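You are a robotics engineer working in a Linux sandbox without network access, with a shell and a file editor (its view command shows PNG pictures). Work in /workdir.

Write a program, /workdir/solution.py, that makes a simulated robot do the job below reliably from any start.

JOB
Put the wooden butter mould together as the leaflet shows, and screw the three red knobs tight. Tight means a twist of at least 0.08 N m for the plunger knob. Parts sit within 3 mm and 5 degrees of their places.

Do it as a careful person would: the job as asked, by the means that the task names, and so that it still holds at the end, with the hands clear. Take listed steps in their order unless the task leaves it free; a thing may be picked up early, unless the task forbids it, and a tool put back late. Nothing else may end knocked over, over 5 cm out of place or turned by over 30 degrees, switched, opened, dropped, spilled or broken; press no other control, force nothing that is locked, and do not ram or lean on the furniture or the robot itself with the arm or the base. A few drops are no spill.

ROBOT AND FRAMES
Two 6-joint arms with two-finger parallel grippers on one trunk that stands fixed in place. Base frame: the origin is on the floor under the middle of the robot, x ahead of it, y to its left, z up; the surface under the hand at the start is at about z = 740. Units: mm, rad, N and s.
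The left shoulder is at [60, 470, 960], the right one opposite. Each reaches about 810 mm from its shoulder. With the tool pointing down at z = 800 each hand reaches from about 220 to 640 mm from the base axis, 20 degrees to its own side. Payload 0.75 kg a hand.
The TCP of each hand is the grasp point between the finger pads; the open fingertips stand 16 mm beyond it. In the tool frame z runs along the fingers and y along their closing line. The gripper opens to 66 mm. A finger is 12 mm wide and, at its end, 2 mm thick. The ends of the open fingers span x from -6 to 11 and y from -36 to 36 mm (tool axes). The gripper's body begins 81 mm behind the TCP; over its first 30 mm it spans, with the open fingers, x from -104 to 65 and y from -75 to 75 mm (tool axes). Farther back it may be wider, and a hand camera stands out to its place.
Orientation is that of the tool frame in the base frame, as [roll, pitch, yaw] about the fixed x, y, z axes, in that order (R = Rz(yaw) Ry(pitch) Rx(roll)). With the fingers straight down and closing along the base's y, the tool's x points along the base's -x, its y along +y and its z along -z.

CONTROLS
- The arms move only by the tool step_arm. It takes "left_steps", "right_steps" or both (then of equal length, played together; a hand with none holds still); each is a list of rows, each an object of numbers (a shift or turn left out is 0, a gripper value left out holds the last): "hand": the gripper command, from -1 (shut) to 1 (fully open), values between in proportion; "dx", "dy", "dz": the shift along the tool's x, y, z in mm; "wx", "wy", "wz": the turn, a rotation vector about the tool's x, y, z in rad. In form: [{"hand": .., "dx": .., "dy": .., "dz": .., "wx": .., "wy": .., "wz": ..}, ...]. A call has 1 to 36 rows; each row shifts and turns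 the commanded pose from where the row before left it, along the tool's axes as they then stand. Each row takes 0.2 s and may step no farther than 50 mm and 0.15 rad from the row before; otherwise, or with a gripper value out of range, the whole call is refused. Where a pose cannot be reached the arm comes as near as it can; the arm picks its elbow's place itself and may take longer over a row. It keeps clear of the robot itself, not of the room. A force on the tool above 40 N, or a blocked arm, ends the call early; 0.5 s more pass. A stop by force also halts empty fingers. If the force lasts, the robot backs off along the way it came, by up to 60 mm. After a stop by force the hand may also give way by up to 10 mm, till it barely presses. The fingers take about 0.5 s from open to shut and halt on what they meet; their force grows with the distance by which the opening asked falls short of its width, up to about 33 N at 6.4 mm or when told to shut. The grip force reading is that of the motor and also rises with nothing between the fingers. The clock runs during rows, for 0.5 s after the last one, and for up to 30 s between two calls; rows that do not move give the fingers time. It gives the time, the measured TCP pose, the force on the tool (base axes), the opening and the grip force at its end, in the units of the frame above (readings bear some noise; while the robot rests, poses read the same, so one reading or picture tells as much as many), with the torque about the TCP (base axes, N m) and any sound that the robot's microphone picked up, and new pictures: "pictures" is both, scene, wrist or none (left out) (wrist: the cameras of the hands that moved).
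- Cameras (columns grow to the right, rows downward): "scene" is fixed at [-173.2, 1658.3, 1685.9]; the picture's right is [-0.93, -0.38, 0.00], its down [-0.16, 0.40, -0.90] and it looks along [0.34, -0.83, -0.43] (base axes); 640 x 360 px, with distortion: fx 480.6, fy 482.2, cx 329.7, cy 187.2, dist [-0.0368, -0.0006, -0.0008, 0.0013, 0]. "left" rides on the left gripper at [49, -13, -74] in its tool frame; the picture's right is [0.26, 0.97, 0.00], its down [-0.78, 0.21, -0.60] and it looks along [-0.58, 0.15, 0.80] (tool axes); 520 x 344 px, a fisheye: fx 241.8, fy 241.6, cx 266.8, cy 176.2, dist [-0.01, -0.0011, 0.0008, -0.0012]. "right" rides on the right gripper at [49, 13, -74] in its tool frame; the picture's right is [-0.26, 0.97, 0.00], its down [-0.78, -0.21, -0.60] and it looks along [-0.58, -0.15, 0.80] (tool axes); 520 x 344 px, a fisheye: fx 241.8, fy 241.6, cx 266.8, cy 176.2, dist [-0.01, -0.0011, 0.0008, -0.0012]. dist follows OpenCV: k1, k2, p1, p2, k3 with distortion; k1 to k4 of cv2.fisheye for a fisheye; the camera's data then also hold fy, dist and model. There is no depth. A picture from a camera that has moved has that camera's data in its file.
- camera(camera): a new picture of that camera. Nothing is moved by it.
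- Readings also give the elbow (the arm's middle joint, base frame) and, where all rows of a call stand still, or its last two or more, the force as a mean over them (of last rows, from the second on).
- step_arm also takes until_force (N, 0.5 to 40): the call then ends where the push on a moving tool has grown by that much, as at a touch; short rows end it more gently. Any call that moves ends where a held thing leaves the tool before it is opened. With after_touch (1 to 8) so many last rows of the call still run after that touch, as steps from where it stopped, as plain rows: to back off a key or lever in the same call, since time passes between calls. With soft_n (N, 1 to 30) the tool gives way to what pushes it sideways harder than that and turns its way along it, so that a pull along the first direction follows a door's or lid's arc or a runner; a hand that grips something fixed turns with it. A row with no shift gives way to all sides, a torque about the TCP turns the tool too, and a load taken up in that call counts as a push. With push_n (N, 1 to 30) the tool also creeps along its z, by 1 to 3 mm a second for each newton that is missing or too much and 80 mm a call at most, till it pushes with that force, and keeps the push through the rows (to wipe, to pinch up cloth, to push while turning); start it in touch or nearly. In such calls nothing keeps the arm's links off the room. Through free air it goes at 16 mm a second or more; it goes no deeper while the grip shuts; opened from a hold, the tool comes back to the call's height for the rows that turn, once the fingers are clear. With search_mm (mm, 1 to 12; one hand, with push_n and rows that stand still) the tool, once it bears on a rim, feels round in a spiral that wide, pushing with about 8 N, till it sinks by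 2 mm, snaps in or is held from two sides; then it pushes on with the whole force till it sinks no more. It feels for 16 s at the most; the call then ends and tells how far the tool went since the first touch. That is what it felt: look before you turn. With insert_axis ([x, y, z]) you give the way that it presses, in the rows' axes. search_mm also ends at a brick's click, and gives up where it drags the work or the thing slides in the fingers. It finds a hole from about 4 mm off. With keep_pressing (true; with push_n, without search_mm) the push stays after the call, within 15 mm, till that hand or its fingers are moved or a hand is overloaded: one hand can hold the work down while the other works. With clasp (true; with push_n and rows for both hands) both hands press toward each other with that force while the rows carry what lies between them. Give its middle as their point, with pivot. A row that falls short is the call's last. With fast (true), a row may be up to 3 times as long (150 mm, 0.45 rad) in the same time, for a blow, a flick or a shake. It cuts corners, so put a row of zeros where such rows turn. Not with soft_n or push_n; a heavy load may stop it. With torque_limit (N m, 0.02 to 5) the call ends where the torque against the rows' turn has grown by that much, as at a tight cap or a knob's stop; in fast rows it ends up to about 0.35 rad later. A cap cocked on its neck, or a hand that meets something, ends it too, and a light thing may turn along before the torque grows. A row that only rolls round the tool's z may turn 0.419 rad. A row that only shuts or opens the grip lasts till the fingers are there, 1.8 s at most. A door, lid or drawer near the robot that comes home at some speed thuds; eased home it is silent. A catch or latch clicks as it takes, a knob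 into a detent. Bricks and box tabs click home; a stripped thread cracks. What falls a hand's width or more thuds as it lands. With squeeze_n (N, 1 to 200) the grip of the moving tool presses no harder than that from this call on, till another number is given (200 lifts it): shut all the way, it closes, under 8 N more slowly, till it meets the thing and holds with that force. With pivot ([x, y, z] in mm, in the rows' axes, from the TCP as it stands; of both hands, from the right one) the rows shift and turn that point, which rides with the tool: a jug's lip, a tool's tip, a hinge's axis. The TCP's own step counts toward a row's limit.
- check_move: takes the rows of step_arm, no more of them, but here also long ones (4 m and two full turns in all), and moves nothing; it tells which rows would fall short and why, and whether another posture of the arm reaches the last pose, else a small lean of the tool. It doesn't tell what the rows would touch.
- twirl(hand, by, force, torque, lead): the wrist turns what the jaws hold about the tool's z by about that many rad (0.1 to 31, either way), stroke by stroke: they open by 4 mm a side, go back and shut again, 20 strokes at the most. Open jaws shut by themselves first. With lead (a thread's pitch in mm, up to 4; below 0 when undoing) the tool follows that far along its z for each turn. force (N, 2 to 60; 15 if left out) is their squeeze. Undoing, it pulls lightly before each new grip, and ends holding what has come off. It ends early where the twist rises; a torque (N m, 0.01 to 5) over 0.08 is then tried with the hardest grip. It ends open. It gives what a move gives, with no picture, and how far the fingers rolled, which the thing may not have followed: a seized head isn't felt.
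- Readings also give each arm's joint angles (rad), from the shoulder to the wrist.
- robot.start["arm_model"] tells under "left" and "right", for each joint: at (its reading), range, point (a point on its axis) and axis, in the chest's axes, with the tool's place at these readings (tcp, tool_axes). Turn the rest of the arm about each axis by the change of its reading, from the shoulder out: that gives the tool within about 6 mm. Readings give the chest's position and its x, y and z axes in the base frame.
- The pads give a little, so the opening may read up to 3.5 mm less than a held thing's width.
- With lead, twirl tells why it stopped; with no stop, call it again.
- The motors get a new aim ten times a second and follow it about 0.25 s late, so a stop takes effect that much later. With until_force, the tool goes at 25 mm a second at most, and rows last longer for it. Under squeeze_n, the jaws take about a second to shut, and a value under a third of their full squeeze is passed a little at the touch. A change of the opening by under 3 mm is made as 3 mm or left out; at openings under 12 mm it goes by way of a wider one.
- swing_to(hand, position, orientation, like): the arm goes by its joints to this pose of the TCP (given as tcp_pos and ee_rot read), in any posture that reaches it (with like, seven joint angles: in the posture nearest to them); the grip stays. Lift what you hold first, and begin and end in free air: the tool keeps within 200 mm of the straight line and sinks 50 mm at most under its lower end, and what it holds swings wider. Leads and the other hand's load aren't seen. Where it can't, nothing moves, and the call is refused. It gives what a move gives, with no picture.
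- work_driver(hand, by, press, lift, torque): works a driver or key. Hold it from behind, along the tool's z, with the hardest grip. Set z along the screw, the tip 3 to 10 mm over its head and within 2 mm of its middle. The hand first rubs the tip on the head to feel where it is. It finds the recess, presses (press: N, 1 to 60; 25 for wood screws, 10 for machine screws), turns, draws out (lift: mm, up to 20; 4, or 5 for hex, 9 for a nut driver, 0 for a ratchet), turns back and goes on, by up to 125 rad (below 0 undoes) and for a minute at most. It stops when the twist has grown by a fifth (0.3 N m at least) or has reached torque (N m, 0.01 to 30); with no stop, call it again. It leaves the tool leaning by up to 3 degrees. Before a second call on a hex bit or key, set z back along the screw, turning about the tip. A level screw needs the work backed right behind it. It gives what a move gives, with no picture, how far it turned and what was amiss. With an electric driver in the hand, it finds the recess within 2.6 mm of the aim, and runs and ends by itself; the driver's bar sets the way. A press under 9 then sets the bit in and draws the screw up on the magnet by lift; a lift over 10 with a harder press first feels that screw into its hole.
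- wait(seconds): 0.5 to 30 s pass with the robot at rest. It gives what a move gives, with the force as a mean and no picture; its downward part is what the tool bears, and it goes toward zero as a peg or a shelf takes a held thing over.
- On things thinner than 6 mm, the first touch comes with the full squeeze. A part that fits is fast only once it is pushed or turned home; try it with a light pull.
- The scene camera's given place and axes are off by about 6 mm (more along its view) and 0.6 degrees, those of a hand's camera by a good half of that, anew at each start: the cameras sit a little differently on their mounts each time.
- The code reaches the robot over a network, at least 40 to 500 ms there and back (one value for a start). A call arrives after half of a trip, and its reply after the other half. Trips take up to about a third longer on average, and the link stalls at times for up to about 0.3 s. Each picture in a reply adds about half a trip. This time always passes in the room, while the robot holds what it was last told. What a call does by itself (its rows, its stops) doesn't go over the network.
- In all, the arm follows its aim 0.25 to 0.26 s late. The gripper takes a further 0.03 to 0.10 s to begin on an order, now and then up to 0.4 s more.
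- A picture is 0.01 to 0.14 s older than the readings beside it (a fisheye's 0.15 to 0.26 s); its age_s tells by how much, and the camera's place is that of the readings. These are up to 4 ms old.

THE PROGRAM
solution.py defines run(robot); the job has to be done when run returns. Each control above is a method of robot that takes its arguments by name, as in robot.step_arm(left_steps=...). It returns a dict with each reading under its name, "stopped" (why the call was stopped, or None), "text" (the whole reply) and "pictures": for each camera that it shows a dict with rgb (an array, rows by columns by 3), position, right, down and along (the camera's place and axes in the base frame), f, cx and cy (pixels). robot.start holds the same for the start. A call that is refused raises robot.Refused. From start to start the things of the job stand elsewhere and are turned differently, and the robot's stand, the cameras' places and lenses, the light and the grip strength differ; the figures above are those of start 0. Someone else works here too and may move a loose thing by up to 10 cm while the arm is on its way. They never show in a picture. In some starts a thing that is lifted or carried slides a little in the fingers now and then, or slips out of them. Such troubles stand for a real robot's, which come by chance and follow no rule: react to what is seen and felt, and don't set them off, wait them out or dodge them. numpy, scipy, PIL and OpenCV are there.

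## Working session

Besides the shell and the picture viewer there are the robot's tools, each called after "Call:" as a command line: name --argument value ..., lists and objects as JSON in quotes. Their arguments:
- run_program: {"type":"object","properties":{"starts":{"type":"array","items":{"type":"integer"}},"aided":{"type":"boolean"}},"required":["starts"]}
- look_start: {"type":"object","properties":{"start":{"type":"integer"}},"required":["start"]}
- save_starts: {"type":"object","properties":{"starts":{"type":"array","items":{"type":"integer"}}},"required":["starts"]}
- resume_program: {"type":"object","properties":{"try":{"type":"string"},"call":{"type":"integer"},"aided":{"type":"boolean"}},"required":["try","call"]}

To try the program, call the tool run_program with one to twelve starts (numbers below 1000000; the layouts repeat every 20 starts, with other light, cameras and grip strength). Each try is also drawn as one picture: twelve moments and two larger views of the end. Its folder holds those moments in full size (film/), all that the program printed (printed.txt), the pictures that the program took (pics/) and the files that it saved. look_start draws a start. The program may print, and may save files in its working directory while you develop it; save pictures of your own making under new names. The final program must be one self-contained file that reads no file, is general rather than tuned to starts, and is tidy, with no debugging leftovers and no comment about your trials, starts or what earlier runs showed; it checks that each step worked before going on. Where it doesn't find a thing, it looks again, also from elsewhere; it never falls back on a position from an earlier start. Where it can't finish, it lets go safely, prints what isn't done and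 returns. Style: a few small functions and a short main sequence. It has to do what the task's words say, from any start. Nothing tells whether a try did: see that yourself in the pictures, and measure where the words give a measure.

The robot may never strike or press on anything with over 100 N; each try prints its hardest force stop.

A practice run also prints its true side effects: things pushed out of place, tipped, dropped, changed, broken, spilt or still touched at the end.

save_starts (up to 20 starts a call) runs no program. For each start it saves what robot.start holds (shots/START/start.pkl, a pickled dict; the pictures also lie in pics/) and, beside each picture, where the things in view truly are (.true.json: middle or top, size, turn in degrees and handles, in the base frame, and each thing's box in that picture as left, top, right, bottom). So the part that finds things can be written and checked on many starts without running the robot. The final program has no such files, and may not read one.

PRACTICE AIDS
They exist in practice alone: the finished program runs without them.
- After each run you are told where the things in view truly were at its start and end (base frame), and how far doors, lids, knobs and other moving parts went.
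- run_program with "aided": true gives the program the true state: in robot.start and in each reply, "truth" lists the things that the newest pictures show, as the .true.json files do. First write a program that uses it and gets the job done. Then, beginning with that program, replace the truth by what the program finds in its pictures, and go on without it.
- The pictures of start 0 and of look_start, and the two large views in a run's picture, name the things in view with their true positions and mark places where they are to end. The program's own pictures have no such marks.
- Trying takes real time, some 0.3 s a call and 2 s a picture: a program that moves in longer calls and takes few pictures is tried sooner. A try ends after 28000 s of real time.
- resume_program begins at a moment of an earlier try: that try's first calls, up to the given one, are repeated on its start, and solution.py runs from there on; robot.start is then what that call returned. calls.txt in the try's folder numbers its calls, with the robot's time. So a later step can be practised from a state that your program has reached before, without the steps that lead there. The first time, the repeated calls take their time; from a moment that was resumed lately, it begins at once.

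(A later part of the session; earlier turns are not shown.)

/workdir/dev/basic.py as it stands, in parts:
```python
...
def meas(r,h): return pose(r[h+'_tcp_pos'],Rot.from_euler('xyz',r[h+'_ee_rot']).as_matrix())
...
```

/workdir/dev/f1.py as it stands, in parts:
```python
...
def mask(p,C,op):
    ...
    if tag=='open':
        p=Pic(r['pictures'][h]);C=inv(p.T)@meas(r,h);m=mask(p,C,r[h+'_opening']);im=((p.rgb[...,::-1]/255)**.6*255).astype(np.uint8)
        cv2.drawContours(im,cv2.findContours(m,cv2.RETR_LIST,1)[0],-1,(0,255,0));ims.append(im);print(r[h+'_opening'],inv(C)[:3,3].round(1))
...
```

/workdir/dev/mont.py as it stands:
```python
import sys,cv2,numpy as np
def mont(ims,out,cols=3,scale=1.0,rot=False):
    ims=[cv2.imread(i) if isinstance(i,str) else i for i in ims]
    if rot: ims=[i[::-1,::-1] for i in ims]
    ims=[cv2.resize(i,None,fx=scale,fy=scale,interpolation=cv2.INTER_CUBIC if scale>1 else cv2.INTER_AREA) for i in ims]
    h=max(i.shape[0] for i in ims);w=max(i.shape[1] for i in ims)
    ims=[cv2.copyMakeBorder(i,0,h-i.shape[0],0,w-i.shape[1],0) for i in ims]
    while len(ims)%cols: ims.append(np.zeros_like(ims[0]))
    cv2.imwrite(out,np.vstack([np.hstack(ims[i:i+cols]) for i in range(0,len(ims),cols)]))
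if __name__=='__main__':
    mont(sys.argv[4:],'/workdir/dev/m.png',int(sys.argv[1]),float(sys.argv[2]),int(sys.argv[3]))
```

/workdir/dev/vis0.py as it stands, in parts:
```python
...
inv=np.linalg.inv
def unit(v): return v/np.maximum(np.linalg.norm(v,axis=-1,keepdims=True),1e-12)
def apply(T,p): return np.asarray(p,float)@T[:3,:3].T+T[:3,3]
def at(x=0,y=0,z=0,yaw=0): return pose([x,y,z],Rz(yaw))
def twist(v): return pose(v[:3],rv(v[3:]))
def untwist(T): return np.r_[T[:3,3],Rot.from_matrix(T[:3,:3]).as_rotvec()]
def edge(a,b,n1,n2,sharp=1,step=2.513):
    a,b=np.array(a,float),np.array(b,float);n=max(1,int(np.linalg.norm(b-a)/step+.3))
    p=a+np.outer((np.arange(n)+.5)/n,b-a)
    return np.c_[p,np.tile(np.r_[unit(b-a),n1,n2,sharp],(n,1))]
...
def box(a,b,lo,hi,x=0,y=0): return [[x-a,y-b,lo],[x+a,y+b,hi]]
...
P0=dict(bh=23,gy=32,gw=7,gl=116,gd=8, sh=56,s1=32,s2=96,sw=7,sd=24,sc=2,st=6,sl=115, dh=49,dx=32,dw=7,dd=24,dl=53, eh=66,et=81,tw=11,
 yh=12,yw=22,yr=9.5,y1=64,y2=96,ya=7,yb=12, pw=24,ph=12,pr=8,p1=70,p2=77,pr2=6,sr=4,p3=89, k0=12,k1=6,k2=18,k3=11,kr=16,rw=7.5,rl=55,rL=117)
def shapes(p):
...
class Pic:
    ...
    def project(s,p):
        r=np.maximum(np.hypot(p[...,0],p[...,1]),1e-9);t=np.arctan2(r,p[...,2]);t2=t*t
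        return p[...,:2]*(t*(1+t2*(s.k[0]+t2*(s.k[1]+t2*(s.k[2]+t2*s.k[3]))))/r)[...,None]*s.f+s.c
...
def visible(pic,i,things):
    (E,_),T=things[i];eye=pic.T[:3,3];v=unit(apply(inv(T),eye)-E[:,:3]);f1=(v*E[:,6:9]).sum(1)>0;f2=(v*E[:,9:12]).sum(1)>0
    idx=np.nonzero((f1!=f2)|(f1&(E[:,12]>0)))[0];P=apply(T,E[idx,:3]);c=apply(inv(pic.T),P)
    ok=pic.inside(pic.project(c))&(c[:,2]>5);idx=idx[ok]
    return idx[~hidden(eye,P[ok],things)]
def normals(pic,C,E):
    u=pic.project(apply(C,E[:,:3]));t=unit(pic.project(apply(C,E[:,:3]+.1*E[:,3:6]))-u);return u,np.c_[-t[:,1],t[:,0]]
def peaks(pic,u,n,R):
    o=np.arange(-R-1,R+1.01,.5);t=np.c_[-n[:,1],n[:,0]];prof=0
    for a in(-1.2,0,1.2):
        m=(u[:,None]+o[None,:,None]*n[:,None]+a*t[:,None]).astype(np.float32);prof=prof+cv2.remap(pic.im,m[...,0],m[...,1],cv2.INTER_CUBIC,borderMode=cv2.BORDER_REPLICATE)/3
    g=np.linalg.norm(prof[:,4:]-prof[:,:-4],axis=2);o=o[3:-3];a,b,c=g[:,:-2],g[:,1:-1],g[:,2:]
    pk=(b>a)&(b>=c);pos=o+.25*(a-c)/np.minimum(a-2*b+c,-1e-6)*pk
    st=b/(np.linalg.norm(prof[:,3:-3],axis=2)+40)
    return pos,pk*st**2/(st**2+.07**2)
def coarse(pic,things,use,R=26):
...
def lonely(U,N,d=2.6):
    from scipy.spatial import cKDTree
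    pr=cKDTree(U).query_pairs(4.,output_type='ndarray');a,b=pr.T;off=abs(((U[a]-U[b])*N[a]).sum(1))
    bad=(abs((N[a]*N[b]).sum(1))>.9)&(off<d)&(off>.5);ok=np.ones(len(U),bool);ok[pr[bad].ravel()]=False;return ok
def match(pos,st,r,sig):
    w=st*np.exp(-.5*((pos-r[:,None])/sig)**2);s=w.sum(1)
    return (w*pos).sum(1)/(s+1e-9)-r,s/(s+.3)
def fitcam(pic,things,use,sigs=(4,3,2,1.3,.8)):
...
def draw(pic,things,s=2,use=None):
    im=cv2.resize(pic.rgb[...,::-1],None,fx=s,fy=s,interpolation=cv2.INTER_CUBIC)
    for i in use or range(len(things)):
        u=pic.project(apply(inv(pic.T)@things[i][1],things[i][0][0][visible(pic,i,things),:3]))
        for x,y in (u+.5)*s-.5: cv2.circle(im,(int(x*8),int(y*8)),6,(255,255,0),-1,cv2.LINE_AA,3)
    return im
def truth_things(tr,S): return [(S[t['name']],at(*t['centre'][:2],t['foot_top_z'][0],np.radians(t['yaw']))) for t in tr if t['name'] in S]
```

View /workdir/dev/m.png

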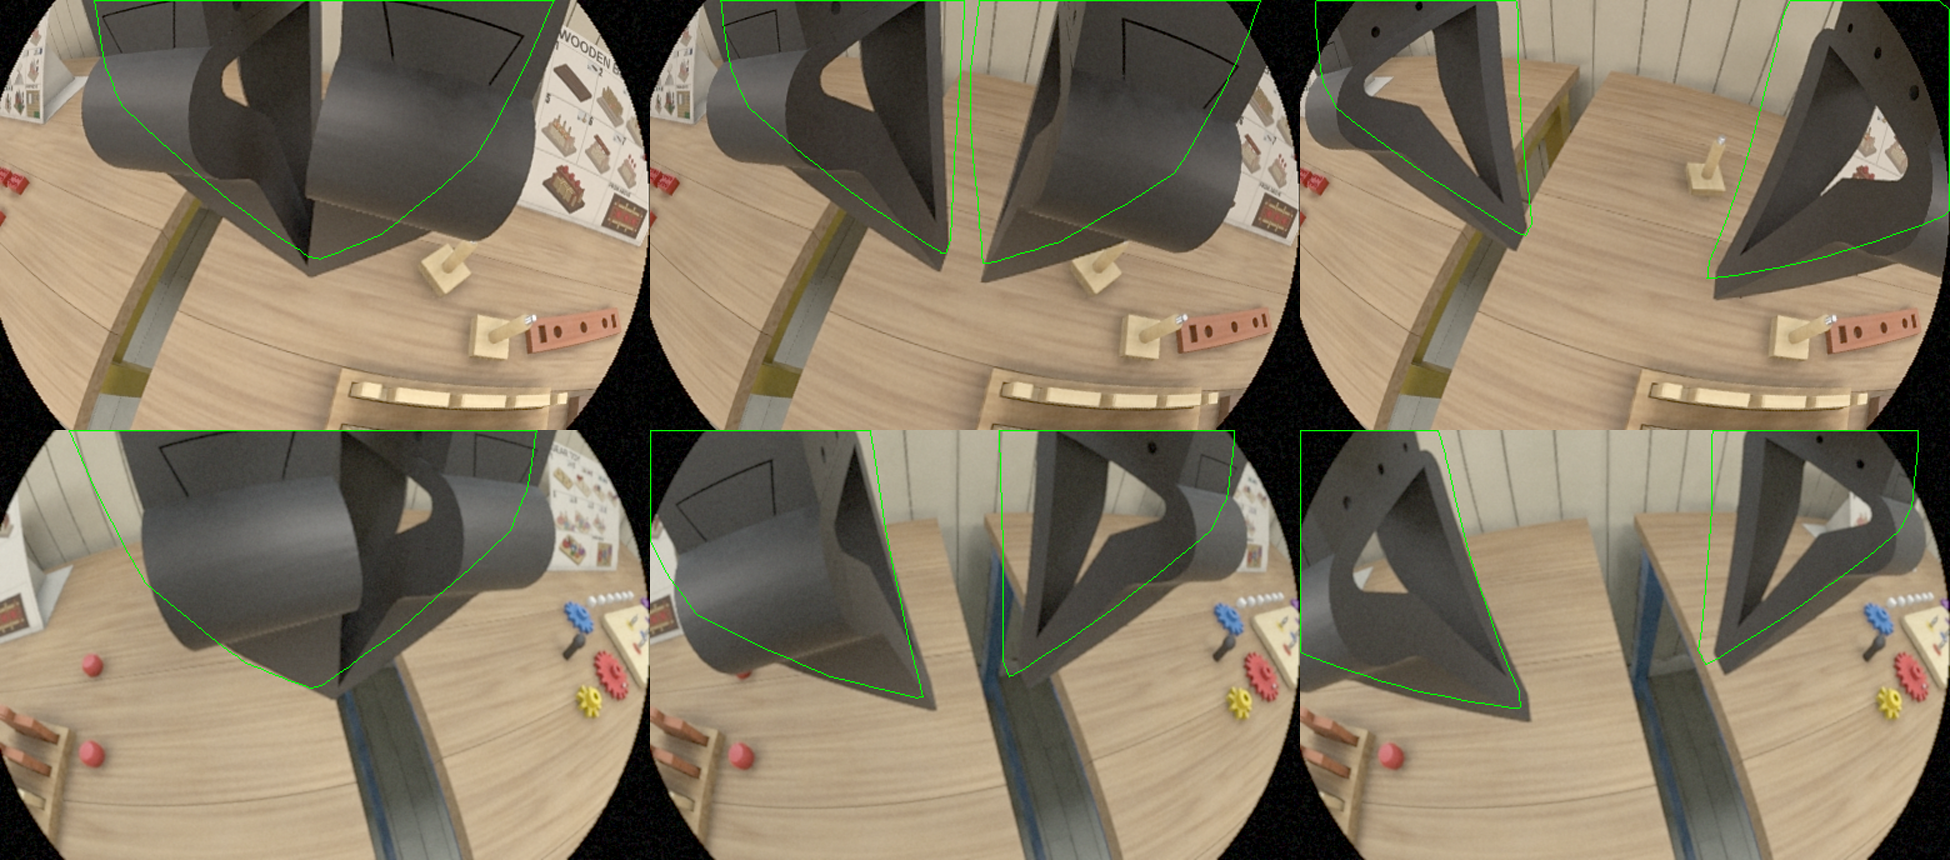

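```bash
cd /workdir/dev; cat > f2.py <<'E'
from vis0 import *
X,Z=np.meshgrid(np.arange(-40,45,.125),np.arange(-75,25,.125));out=[]
for far in(1,-1):
    acc=[]
    for s in range(20):
        r=pickle.load(open(f'../shots/{s}/start.pkl','rb'))
        for h,sg in(('left',1),('right',-1)):
            p=Pic(r['pictures'][h]);C=inv(p.T)@meas(r,h);u=p.project(apply(C,np.dstack([X,0*X+33*sg*far,Z]))).astype(np.float32)
            acc.append(cv2.remap(p.rgb,u[...,0],u[...,1],cv2.INTER_CUBIC))
    for a in ([np.median(acc,0),acc[14]] if far>0 else [np.median(acc,0)]):
        im=((a[...,::-1]/255)**.5*255).astype(np.uint8)
        for x in range(-40,45,10): cv2.line(im,((x+40)*8,0),((x+40)*8,800),(0,255*(x!=0),255));cv2.putText(im,str(x),((x+40)*8,790),0,.5,(255,0,0))
        for z in range(-70,25,10): cv2.line(im,(0,(z+75)*8),(680,(z+75)*8),(0,255*(z!=0),255));cv2.putText(im,str(z),(0,(z+75)*8),0,.5,(255,0,0))
        out.append(im)
mont(out,'m.png',3,.8)
E
python3 f2.py
```

```text
(no output)
```

View /workdir/dev/m.png

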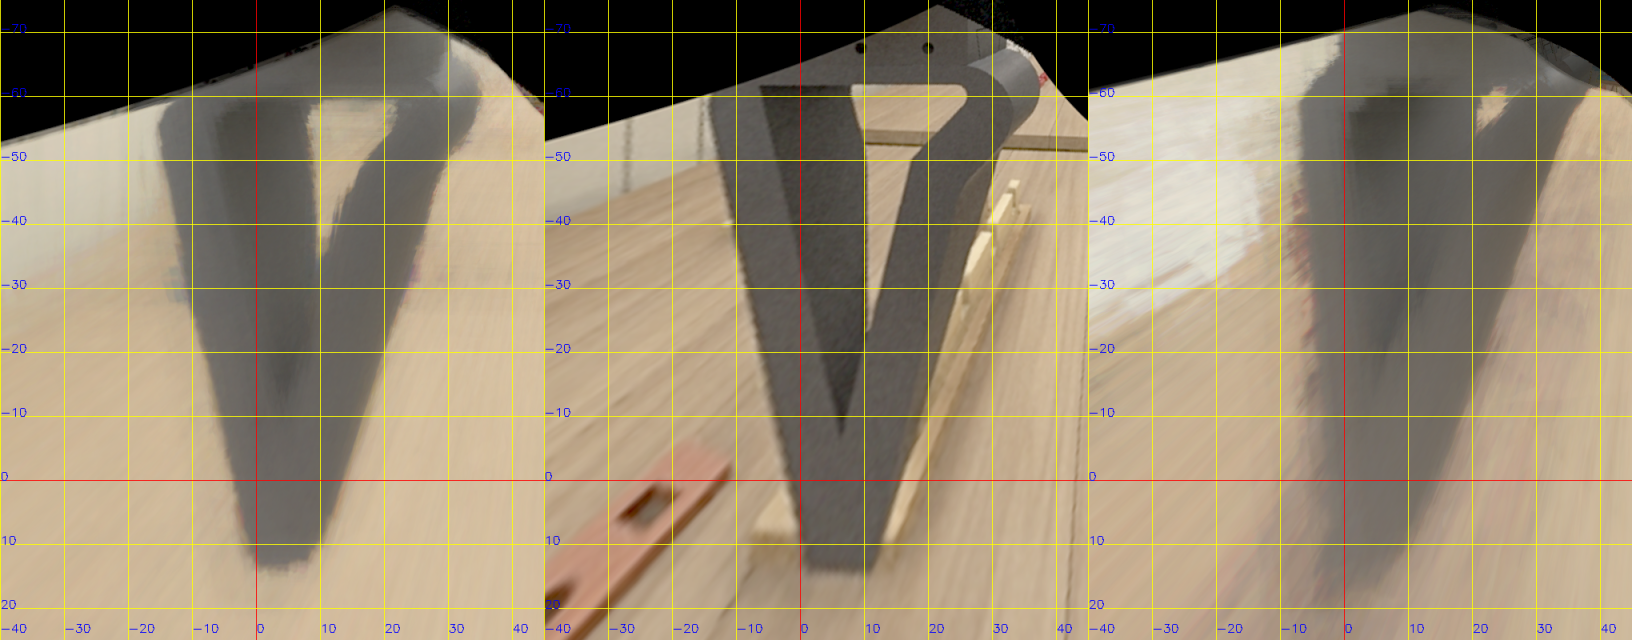

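```bash
cd /workdir/dev; cat > bund.py <<'E'
from vis0 import *
np.set_printoptions(precision=2,suppress=True,linewidth=200)
def bundle(views,mk,p,keys,poses,prior,sigs,pp=1.5,use=None):
    ids=list(poses);P0_={k:v.copy() for k,v in poses.items()};col={k:len(keys)+6*i for i,k in enumerate(ids)};n=len(keys)+6*len(ids);p0=dict(p)
    for sig in sigs:
        S=mk(p);dS=[mk({**p,k:p[k]+1e-4}) for k in keys];H=np.zeros((n,n));g=np.zeros(n);tot=[]
        for pic,cid,items in views:
            pic.T=poses[cid];th=[(S[nm],poses[o]@off if o else off) for nm,o,off in items];A=[]
            for i,(nm,o,off) in enumerate(items):
                idx=visible(pic,i,th)
                if len(idx)<5 or np.linalg.norm(th[i][1][:3,3]-pic.T[:3,3])>520: continue
                E=S[nm][0][idx];C=inv(pic.T)@th[i][1];u,N=normals(pic,C,E);A.append((i,nm,o,off,idx,E,C,u,N))
            if not A: continue
            ok=lonely(np.vstack([a[-2] for a in A]),np.vstack([a[-1] for a in A]));k0=0
            for i,nm,o,off,idx,E,C,u,N in A:
                pos,st=peaks(pic,u,N,2*sig+2);e,w=match(pos,st,np.zeros(len(u)),sig);w=w*ok[k0:k0+len(u)];k0+=len(u)
                f=lambda C,P=E[:,:3]:((pic.project(apply(C,P))-u)*N).sum(1);J=[];c=[]
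                for j,d in enumerate(dS):
                    if d[nm][0].shape==S[nm][0].shape and (d[nm][0]!=S[nm][0]).any(): J.append(f(C,d[nm][0][idx,:3])/1e-4);c.append(j)
                for j,d in enumerate(np.eye(6)*1e-6):
                    J.append(f(inv(twist(d))@C)/1e-6);c.append(col[cid]+j)
                    if o:J.append(f(inv(pic.T)@poses[o]@twist(d)@off)/1e-6);c.append(col[o]+j)
                J=np.array(J).T;tot.append([w.sum(),(w*e*e).sum()]);w=w/sig**2;H[np.ix_(c,c)]+=J.T@(J*w[:,None]);g[c]+=J.T@(w*e)
        for j,k in enumerate(keys):H[j,j]+=1/pp**2;g[j]-=(p[k]-p0[k])/pp**2
        for k in ids:
            c=np.arange(6)+col[k];W=1/np.array(prior(k))**2;H[c,c]+=W;g[c]-=W*untwist(inv(P0_[k])@poses[k])
        d=np.linalg.solve(H,g)
        for j,k in enumerate(keys):p[k]+=d[j]
        for k in ids:poses[k]=poses[k]@twist(d[col[k]:col[k]+6])
        t=np.sum(tot,0);print(sig,round(t[0]),round(np.sqrt(t[1]/t[0]),2),end=' | ')
    print();print({k:round(float(p[k]),2) for k in keys})
    for pic,cid,items in views: pic.T=poses[cid]
E
cat > f3.py <<'E'
from bund import *
F0=dict(z0=16,a0=-1,b0=6,i0=0,o0=2,z1=-30,a1=-11,b1=16,i1=5,o1=22,z2=-45,a2=-15,b2=20,i2=7,o2=24,z3=-54,a3=-17,b3=27.5,i3=8,o3=25,z4=-64,a4=-12,b4=27,i4=8,o4=25,z5=-80,a5=-12,b5=18,i5=8,o5=25)
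def mk(p):
    S={}
    for s in(1,-1):
        C=np.array([[(p[x+str(k)],s*p[y+str(k)],p['z%d'%k]) for x,y in('ai','bi','bo','ao')] for k in range(6)]);E=[]
        for k in range(5):
            N=[s*unit(np.cross(C[k+1,j]-C[k,j],C[k,(j+1)%4]-C[k,j])) for j in range(4)]
            for j in range(4):
                E.append(edge(C[k,j],C[k+1,j],N[j],N[j-1],0,1.513))
                if k==0:E.append(edge(C[0,j],C[0,(j+1)%4],N[j],[0,0,1],0,.513))
        S[s]=(np.vstack(E),np.array([box(.1,.1,-200,-199)]))
    return S
views=[];poses={};nom={}
R=[(s,pickle.load(open(f'../shots/{s}/start.pkl','rb'))) for s in range(20)]
for s in(1,7,9):R+=[(s,r) for tag,h,T,r in pickle.load(open(f'../runs/008_start{s}/log.pkl','rb')) if tag=='open' and r[h+'_opening']>20]
S=mk(F0)
for s,r in R:
    for h in('left','right'):
        if h not in r['pictures']:continue
        p=Pic(r['pictures'][h]);p.free[5:-5,30:-30]=True;p.T=inv(meas(r,h))@p.T;it=[(k,None,at(0,k*r[h+'_opening']/2)) for k in(1,-1)];views.append((p,(s,h),it))
        if (s,h) in poses: continue
        nom[s,h]=p.T.copy();th=[(S[k],T) for k,_,T in it]
        E=np.vstack([np.c_[apply(th[i][1],e[:,:3]),e[:,3:6]] for i in(0,1) for e in[th[i][0][0][visible(p,i,th)]]]);E=E[E[:,2]>-30]
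        u,n=normals(p,inv(p.T),E);g=np.arange(-6,6.1,1);D=np.array(np.meshgrid(g,g,g)).reshape(3,-1).T
        U=p.project(apply(inv(p.T),E[None,:,:3]-D[:,None]));L=cv2.GaussianBlur(np.clip(p.im[...,0],50,120),(0,0),1.5);f=lambda U:cv2.remap(L,*np.moveaxis(U.astype(np.float32),2,0),1)
        p.T[:3,3]+=D[abs(f(U+2.5*n)-f(U-2.5*n)).mean(1).argmax()];poses[s,h]=p.T
p=dict(F0);keys=[k for k in p if k not in('z5','a5','b5','a4')]
for rnd in range(2):
    bundle(views,mk,p,keys,poses,lambda k:[1,1,1,.001,.001,.001],[6,5,4,4,3,3,2,2,1.5,1,1][rnd*3:])
    D=np.array([np.r_[poses[k][:3,3]-nom[k][:3,3],np.degrees(untwist(inv(nom[k])@poses[k])[3:])] for k in poses]);m=np.median(D,0);print(m,D.std(0),abs(D).max(0))
    for k in poses:poses[k][:3,3]-=m[:3]*[1,0,1]
    for k in p: p[k]-={'a':m[0],'b':m[0],'z':m[2]}.get(k[0],0)
print(np.array([[p[c+str(k)] for c in 'zabio'] for k in range(6)]))
S=mk(p);pickle.dump(p,open('fing.pkl','wb'))
mont([draw(v[0],[(S[k],T) for k,_,T in v[2]]) for v in (views[0],views[15],views[46],views[49])],'m.png',2,.8,True)
E
time python3 f3.py
```

```text
6 11475 1.63 | 5 11601 1.34 | 4 11493 1.19 | 4 11605 1.16 | 3 11410 1.09 | 3 11488 1.06 | 2 10578 0.92 | 2 10781 0.88 | 1.5 10136 0.76 | 1 9463 0.6 | 1 9545 0.56 | 
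{'z0': 14.06, 'a0': -5.9, 'b0': 7.37, 'i0': -0.06, 'o0': 1.71, 'z1': -20.26, 'a1': -5.04, 'b1': 13.92, 'i1': 3.41, 'o1': 17.41, 'z2': -40.83, 'a2': -12.56, 'b2': 18.38, 'i2': 5.53, 'o2': 25.3, 'z3': -53.97, 'a3': -17.47, 'b3': 30.03, 'i3': 6.88, 'o3': 19.16, 'z4': -63.03, 'b4': 25.06, 'i4': 6.91, 'o4': 30.18, 'i5': 8.67, 'o5': 24.2}
[-0.92  1.3  -0.48 -0.01  0.01  0.01] [2.41 1.94 3.14 0.06 0.03 0.1 ] [7.04 4.18 8.56 0.25 0.1  0.36]
4 12337 1.08 | 3 11928 0.96 | 3 11979 0.96 | 2 11224 0.81 | 2 11249 0.79 | 1.5 10744 0.67 | 1 9992 0.52 | 1 10078 0.5 | 
{'z0': 14.28, 'a0': -5.65, 'b0': 8.44, 'i0': -0.08, 'o0': 1.63, 'z1': -13.58, 'a1': -1.8, 'b1': 13.8, 'i1': 2.81, 'o1': 14.24, 'z2': -39.88, 'a2': -11.17, 'b2': 19.26, 'i2': 5.38, 'o2': 24.97, 'z3': -54.14, 'a3': -16.59, 'b3': 32.01, 'i3': 6.91, 'o3': 16.39, 'z4': -61.95, 'b4': 24.65, 'i4': 6.71, 'o4': 33.17, 'i5': 8.86, 'o5': 24.44}
[-0.1   1.17 -0.16 -0.02  0.02 -0.  ] [2.44 1.92 3.22 0.12 0.05 0.14] [6.03 4.18 8.87 0.43 0.19 0.45]
[[ 14.43  -5.55   8.54  -0.08   1.63]
 [-13.42  -1.69  13.9    2.81  14.24]
 [-39.72 -11.07  19.36   5.38  24.97]
 [-53.98 -16.49  32.11   6.91  16.39]
 [-61.8  -10.98  24.75   6.71  33.17]
 [-79.36 -10.98  19.02   8.86  24.44]]
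real	0m10.690s
user	0m10.601s
sys	0m0.423s
```

View /workdir/dev/m.png

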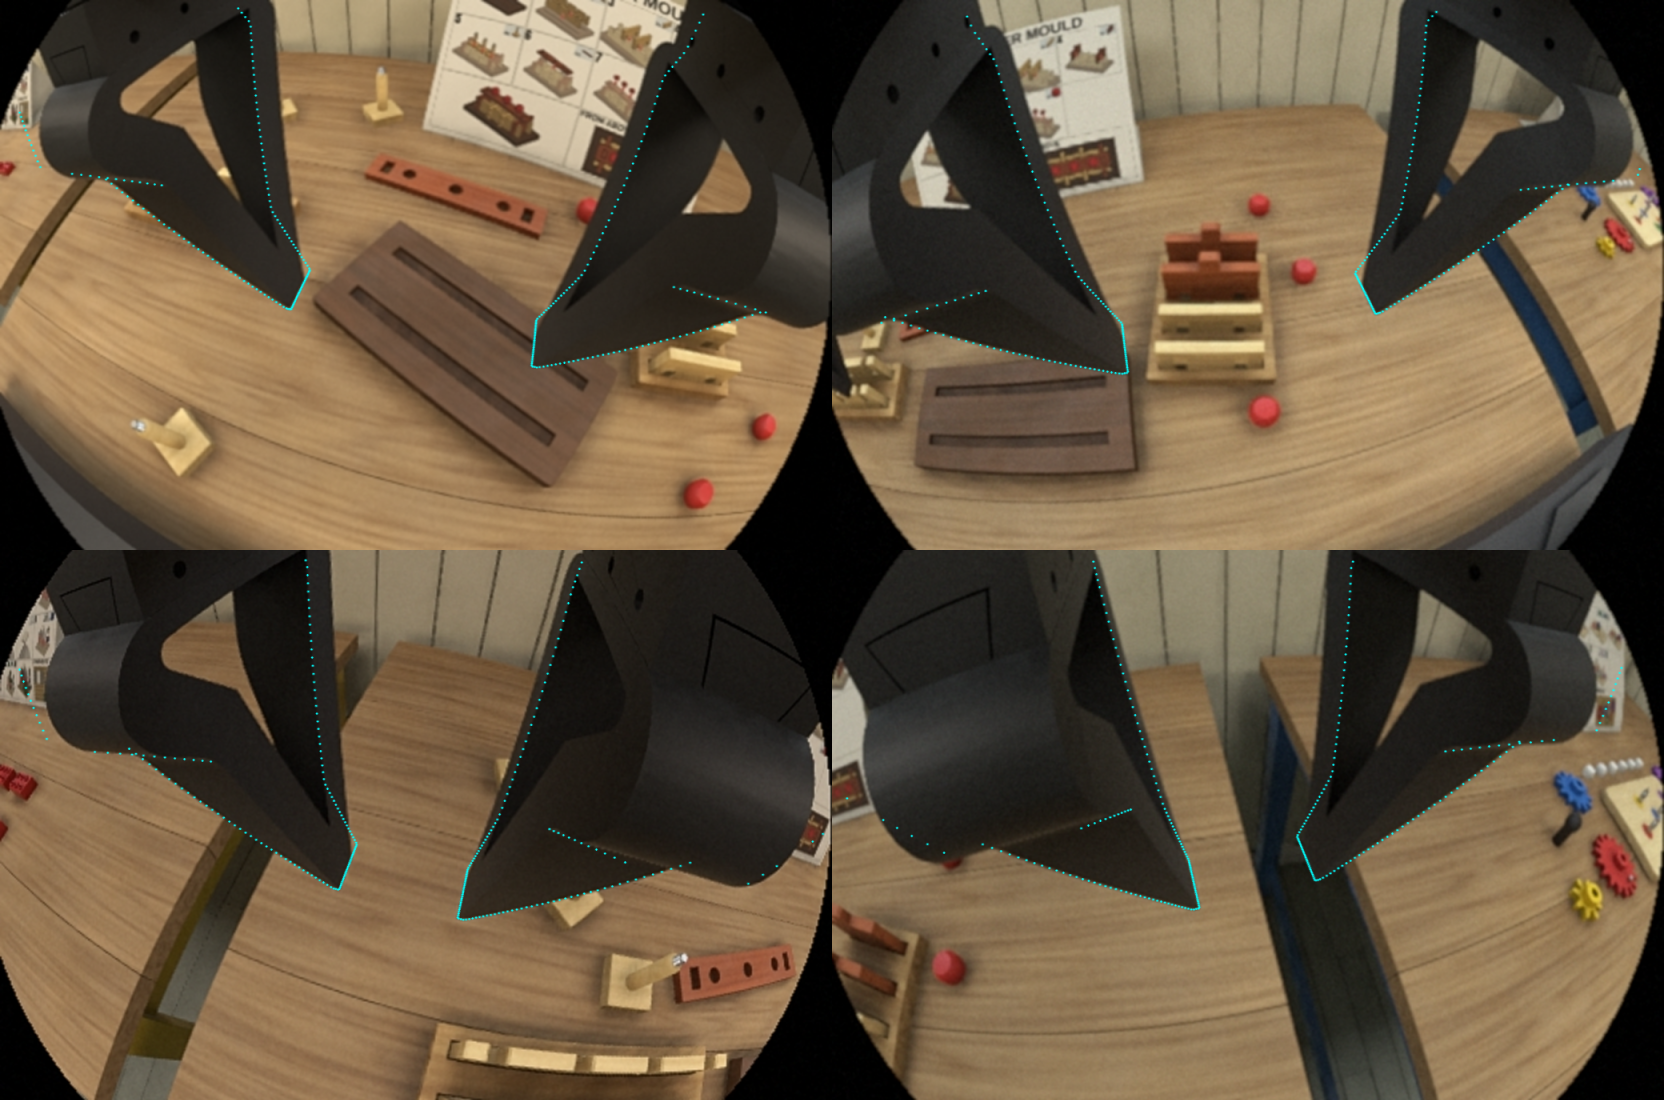

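```bash
cd /workdir/dev; cat > f4.py <<'E'
from bund import *
import f1
F0=dict(z0=14.4,a0=-3.5,b0=8.4,i0=0,o0=1.6,a3=-18,i3=7,b1=15,o1=17)
def mk(p):
    S={};g=type('G',(),p)
    for s in(1,-1):
        L=np.array([[(g.a3,g.i3,-50),(g.a0,g.i0,g.z0)],[(g.a0,g.i0,g.z0),(g.b0,g.i0,g.z0)],[(g.b0,g.o0,g.z0),(g.b1,g.o1,-20)]])*[1,s,1]
        S[s]=(np.vstack([edge(a,b,[0,0,-1],[0,0,1],1,st) for (a,b),st in zip(L,(1.513,.413,.713))]),np.array([box(.1,.1,-200,-199)]))
    return S
views=[];poses={};nom={};ops=[]
R=[(s,pickle.load(open(f'../shots/{s}/start.pkl','rb'))) for s in range(20)]
for s in(1,7,9):R+=[(s,r) for tag,h,T,r in pickle.load(open(f'../runs/008_start{s}/log.pkl','rb')) if tag=='open' and r[h+'_opening']>10]
S=mk(F0)
for s,r in R:
    for h in('left','right'):
        if h not in r['pictures']:continue
        p=Pic(r['pictures'][h]);p.free[5:-5,30:-30]=True;p.T=inv(meas(r,h))@p.T;it=[(k,None,at(0,k*r[h+'_opening']/2)) for k in(1,-1)];views.append((p,(s,h),it));ops.append(r[h+'_opening'])
        if (s,h) in poses: continue
        nom[s,h]=p.T.copy();th=[(S[k],T) for k,_,T in it]
        E=np.vstack([np.c_[apply(th[i][1],e[:,:3]),e[:,3:6]*(1-2*i)] for i in(0,1) for e in[th[i][0][0][visible(p,i,th)]]]);E=E[E[:,2]>-30]
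        u,n=normals(p,inv(p.T),E);g=np.arange(-8,8.1,1);D=np.array(np.meshgrid(g,g,g)).reshape(3,-1).T
        U=p.project(apply(inv(p.T),E[None,:,:3]-D[:,None]));L=cv2.GaussianBlur(np.clip(p.im[...,0],50,120),(0,0),1.5);f=lambda U:cv2.remap(L,*np.moveaxis(U.astype(np.float32),2,0),1)
        p.T[:3,3]+=D[abs((f(U+2.5*n)-f(U-2.5*n)).mean(1)).argmax()];poses[s,h]=p.T
p=dict(F0);keys=list(p)
for rnd in range(3):
    bundle(views,mk,p,keys,poses,lambda k:[1,1,1,.001,.001,.001],[4,3,3,2,2,1.5,1,1,.7,.7][rnd*3:])
    D=np.array([np.r_[poses[k][:3,3]-nom[k][:3,3],np.degrees(untwist(inv(nom[k])@poses[k])[3:])] for k in poses]);m=np.mean(D,0);print(m,D.std(0),abs(D).max(0))
    for k in poses:poses[k][:3,3]-=m[:3]*[1,0,1]
    for k in p: p[k]-={'a':m[0],'b':m[0],'z':m[2]}.get(k[0],0)
print(p);pickle.dump(poses,open('mounts.pkl','wb'))
for h in('left','right'):
    for nm,X in(('fit',poses),('nom',nom)):
        A=np.array([X[s,h][:3,3] for s in range(20)]);print(h,nm,A.mean(0),A.std(0))
S=mk(p);ims=[]
sec=[(14.5,-3.5,8.5,0,2),(-20,-12,15,3.5,17.5),(-40,-16,19,5.5,23),(-53,-19,28,6.5,25),(-58,-19,29,6.5,25),(-63,-12,27,7,25),(-80,-12,19,7,25)]
f1.HULLS=[[(x,y,z) for z,a,b,i,o in sec[k:k+2] for x in(a,b) for y in(i,o)] for k in range(len(sec)-1)]
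for i in(0,15,40,44,45,53):
    v=views[i];im=draw(v[0],[(S[k],T) for k,_,T in v[2]]);m=cv2.resize(f1.mask(v[0],inv(v[0].T),ops[i]),None,fx=2,fy=2);cv2.drawContours(im,cv2.findContours(m,cv2.RETR_LIST,1)[0],-1,(0,255,0));ims.append(im)
mont(ims,'m.png',3,.6,True)
E
time python3 f4.py
```

```text
4 12561 1.2 | 3 12234 1.07 | 3 12166 1.07 | 2 11261 0.9 | 2 11280 0.89 | 1.5 10618 0.74 | 1 9716 0.56 | 1 9762 0.53 | 0.7 9066 0.4 | 0.7 9123 0.38 | 
{'z0': 14.07, 'a0': -4.41, 'b0': 8.57, 'i0': -0.17, 'o0': 1.86, 'a3': -16.17, 'i3': 6.47, 'b1': 15.4, 'o1': 16.58}
[-0.34  1.03 -0.47  0.01  0.   -0.01] [2.47 1.89 3.36 0.03 0.03 0.13] [5.96 4.28 9.25 0.1  0.14 0.38]
2 11281 0.87 | 2 11416 0.86 | 1.5 10788 0.71 | 1 9923 0.53 | 1 9965 0.51 | 0.7 9308 0.38 | 0.7 9436 0.37 | 
{'z0': 14.71, 'a0': -4.63, 'b0': 8.85, 'i0': -0.11, 'o0': 1.84, 'a3': -13.86, 'i3': 6.35, 'b1': 15.82, 'o1': 16.81}
[-0.02  1.01 -0.    0.02  0.01 -0.  ] [2.45 1.88 3.35 0.06 0.05 0.17] [5.61 4.26 8.8  0.18 0.22 0.43]
1 10129 0.5 | 1 10150 0.5 | 0.7 9496 0.38 | 0.7 9502 0.37 | 
{'z0': 14.77, 'a0': -4.49, 'b0': 8.85, 'i0': -0.1, 'o0': 1.85, 'a3': -13.53, 'i3': 6.35, 'b1': 15.83, 'o1': 16.82}
[-0.    1.   -0.    0.02  0.02 -0.  ] [2.45 1.88 3.35 0.08 0.07 0.19] [5.57 4.27 8.77 0.23 0.32 0.44]
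{'z0': np.float64(14.769572951941587), 'a0': np.float64(-4.484079359886676), 'b0': np.float64(8.854600002529734), 'i0': np.float64(-0.09503509057774481), 'o0': np.float64(1.8530106209049289), 'a3': np.float64(-13.524808647131664), 'i3': np.float64(6.347726430648854), 'b1': np.float64(15.835869263536983), 'o1': np.float64(16.81810810536155)}
left fit [ 49.   -12.16 -74.78] [2.23 1.89 2.64]
left nom [ 48.93 -12.95 -75.18] [0.19 0.12 0.14]
right fit [ 48.55  13.2  -74.17] [2.78 1.86 3.85]
right nom [ 48.62  12.   -73.77] [0.21 0.18 0.13]
real	0m14.856s
user	0m14.499s
sys	0m0.940s
```

View /workdir/dev/m.png

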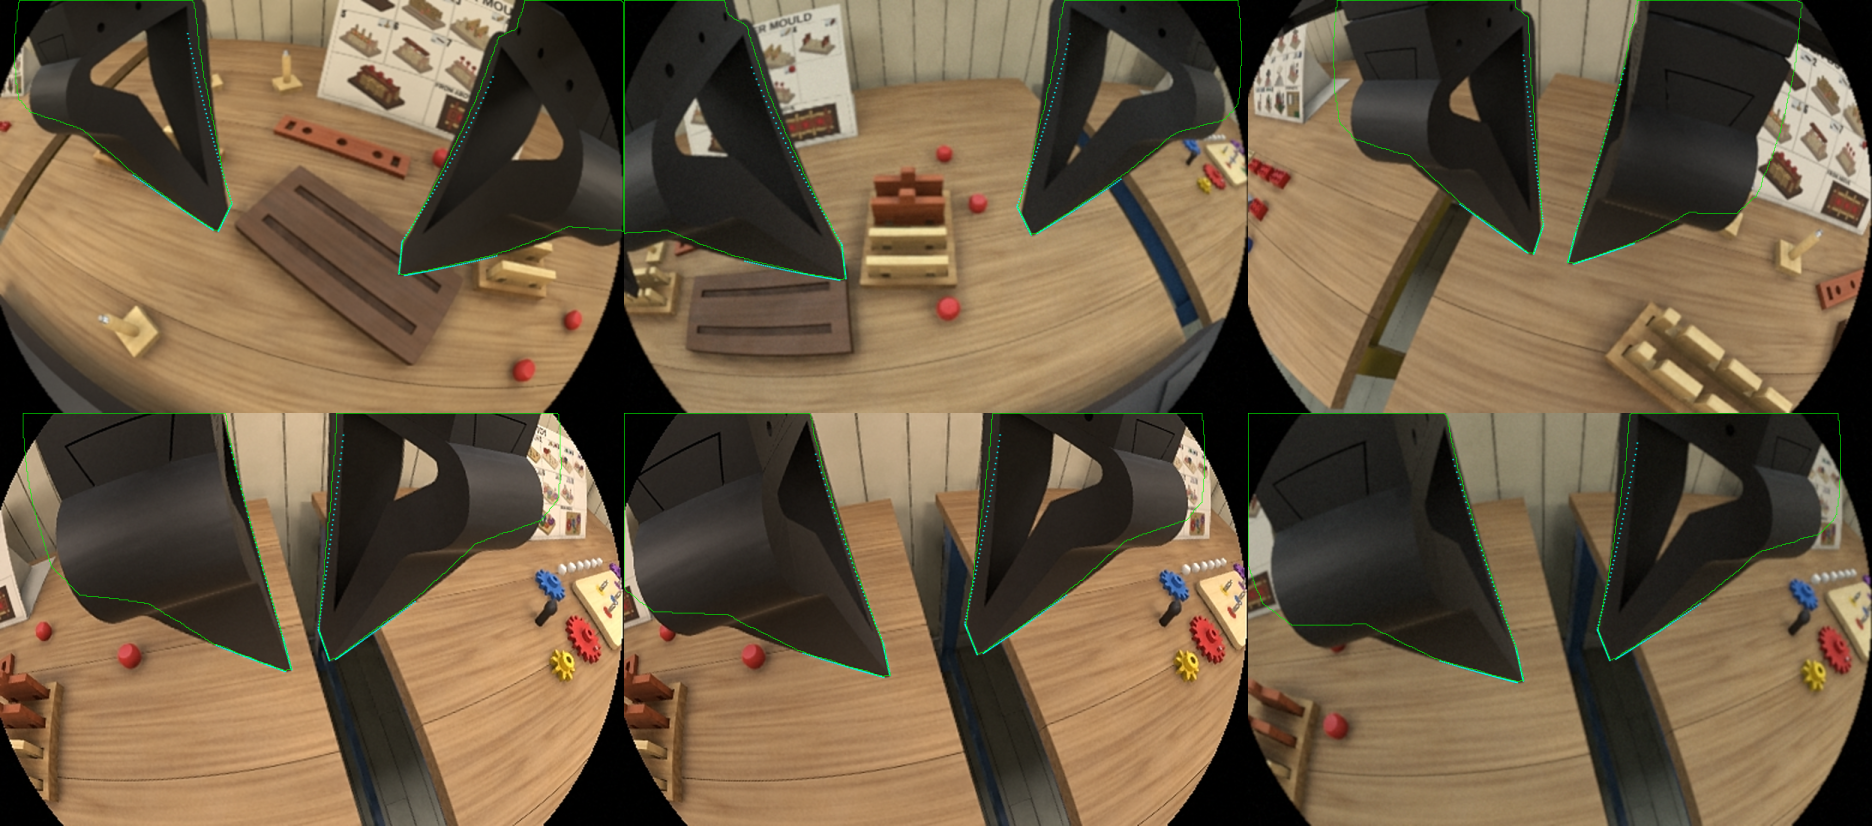

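```bash
cd /workdir/dev; sed -i 's/p.free\[5:-5,30:-30\]=True;/p.free[5:-5,30:-30]=True;p.im=np.maximum(p.im,np.percentile(p.im[250:330,120:400],30,axis=(0,1))+4).astype(np.float32);/; s/^sec=.*/sec=[(15,-4.5,9,0,2),(-20,-12.5,16,3.5,17.5),(-40,-17,20,5.5,22),(-52,-19.5,30.5,6.5,23),(-58,-19.5,31,6.5,23),(-63,-12,28,6.5,23),(-80,-12,19,6.5,23)]/; s/^print(p);/print({k:round(float(v),2) for k,v in p.items()});/' f4.py; python3 f4.py | tail -7
cat > vis1.py <<'E'
from bund import *
import f1
sec=[(15,-4.5,9,0,2),(-20,-12.5,16,3.5,17.5),(-40,-17,20,5.5,22),(-52,-19.5,30.5,6.5,23),(-58,-19.5,31,6.5,23),(-63,-12,28,6.5,23),(-80,-12,19,6.5,23)]
f1.HULLS=[[(x,y,z) for z,a,b,i,o in sec[k:k+2] for x in(a,b) for y in(i,o)] for k in range(len(sec)-1)]
MOUNT=pickle.load(open('/workdir/dev/mounts.pkl','rb'))
def getpic(r,h,s):
    p=Pic(r['pictures'][h]);p.M=meas(r,h);p.T=p.M@MOUNT[s,h];p.T0=p.T.copy();m=f1.mask(p,inv(MOUNT[s,h]),r[h+'_opening'])
    yy,xx=np.mgrid[:344,:520];m|=np.hypot(xx-p.c[0],yy-p.c[1])>255
    p.free=cv2.dilate(m,np.ones((9,9)))==0;p.free[:4]=p.free[-4:]=False;p.free[:,:4]=p.free[:,-4:]=False;p.r=r;p.h=h
    return p
E
cat > c2.py <<'E'
from vis1 import *
import sys
S=shapes(P0);views=[];poses={}
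for s in(1,7,9):
    L=pickle.load(open(f'../runs/008_start{s}/log.pkl','rb'));tr=[t for t in L[0][3]['truth'] if t['name'] in S and t['centre'][0]!=652]
    th=truth_things(tr,S);items=[(t['name'],('o',s,i),np.eye(4)) for i,t in enumerate(tr)]
    for i,t in enumerate(th):poses['o',s,i]=t[1]
    for k,(tag,h,T,r) in enumerate(L):
        if tag!='cal':continue
        p=getpic(r,h,s);use=[i for i in range(len(th)) if np.linalg.norm(th[i][1][:3,3]-p.T[:3,3])<520 and len(visible(p,i,th))>5]
        if sum(len(visible(p,i,th)) for i in use)<500: continue
        coarse(p,th,use,32);q=fitcam(p,th,use);print(round(q[1],2),end=' ')
        if q[1]>.33: views.append((p,('c',s,k),items));poses['c',s,k]=p.T
p=dict(P0);keys=[k for k in p if k not in('sl','dl')]
bundle(views,shapes,p,keys,poses,lambda k:[.3,.3,.01,1e-4,1e-4,.005] if k[0]=='o' else [10,10,10,.1,.1,.1],[2,2,1.5,1.2,1,1,.8,.7,.6,.6,.6],pp=1)
pickle.dump((views,poses,p),open('c2.pkl','wb'))
E
time python3 c2.py
```

```text
{'z0': 15.74, 'a0': 5.55, 'b0': 16.63, 'i0': 0.11, 'o0': 0.07, 'a3': -17.87, 'i3': 6.68, 'b1': 22.94, 'o1': 17.51}
[ 0.   -6.02  0.   -0.    0.    0.  ] [3.55 2.89 2.92 0.04 0.05 0.06] [11.68 10.12  7.9   0.18  0.22  0.16]
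{'z0': 15.74, 'a0': 5.55, 'b0': 16.63, 'i0': 0.11, 'o0': 0.07, 'a3': -17.87, 'i3': 6.68, 'b1': 22.94, 'o1': 17.51}
left fit [ 48.72 -18.8  -75.19] [3.41 2.82 2.27]
left nom [ 48.93 -12.95 -75.18] [0.19 0.12 0.14]
right fit [ 48.83   5.81 -73.76] [3.69 3.   3.48]
right nom [ 48.62  12.   -73.77] [0.21 0.18 0.13]
0.42 0.54 0.52 0.42 0.5 0.43 0.41 0.44 0.36 0.46 0.53 0.55 0.56 0.44 0.49 0.44 0.47 0.43 0.52 0.52 0.43 0.47 0.37 0.48 0.31 0.41 0.55 0.5 0.52 0.48 0.49 0.51 0.48 0.56 0.46 0.51 0.5 0.46 0.56 0.53 0.54 0.53 0.58 0.54 0.49 0.43 0.56 0.53 0.51 0.53 0.5 0.48 0.53 0.43 0.51 0.59 0.44 0.53 0.52 0.51 0.39 0.56 0.54 0.42 0.27 0.41 0.49 0.48 0.48 0.42 0.48 0.41 0.35 0.38 0.42 0.34 0.39 0.46 0.51 0.39 0.39 0.42 0.57 0.49 0.47 0.52 0.43 0.49 0.52 0.53 0.34 0.4 0.5 0.41 0.47 0.47 0.48 0.44 0.51 0.43 0.43 0.45 0.51 0.43 0.43 0.37 0.53 0.45 0.35 0.45 0.54 0.58 0.46 0.41 0.44 0.43 0.41 0.42 0.42 0.39 0.42 0.42 0.3 0.37 0.49 0.42 0.3 0.41 0.35 0.54 0.53 0.46 0.51 0.42 0.46 0.52 0.58 0.41 0.5 0.45 0.5 0.39 0.47 0.46 0.5 0.52 0.52 0.49 0.48 0.42 0.45 0.57 0.41 0.49 0.39 0.46 0.34 0.56 0.51 0.43 0.49 0.51 0.53 0.41 0.51 0.48 0.56 0.46 0.37 0.47 0.5 0.51 0.6 0.49 0.45 0.48 0.59 0.4 0.54 0.5 0.51 0.55 0.52 0.58 0.45 0.54 0.49 0.39 0.45 0.47 0.51 0.45 0.53 0.4 0.55 0.45 0.48 0.45 0.46 0.43 0.37 0.51 0.58 0.5 0.39 0.43 2 184313 0.66 | 2 180632 0.56 | 1.5 171466 0.47 | 1.2 170740 0.42 | 1 169637 0.39 | 1 171222 0.38 | 0.8 166861 0.36 | 0.7 164267 0.35 | 0.6 160788 0.33 | 0.6 160890 0.33 | 0.6 160954 0.33 | 
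{'bh': 21.7, 'gy': 31.19, 'gw': 7.02, 'gl': 116.67, 'gd': 7.32, 'sh': 55.92, 's1': 31.08, 's2': 93.24, 'sw': 6.71, 'sd': 28.41, 'sc': 1.81, 'st': 5.96, 'dh': 49.06, 'dx': 31.07, 'dw': 6.81, 'dd': 22.67, 'eh': 62.92, 'et': 80.82, 'tw': 10.73, 'yh': 11.34, 'yw': 22.01, 'yr': 8.52, 'y1': 62.24, 'y2': 93.32, 'ya': 6.72, 'yb': 11.73, 'pw': 23.78, 'ph': 15.19, 'pr': 7.99, 'p1': 75.77, 'p2': 79.16, 'pr2': 5.97, 'sr': 3.25, 'p3': 88.64, 'k0': 12.13, 'k1': 7.74, 'k2': 19.2, 'k3': 11.09, 'kr': 15.59, 'rw': 8.22, 'rl': 55.5, 'rL': 118.58}
real	6m9.497s
user	5m47.370s
sys	0m22.537s
```

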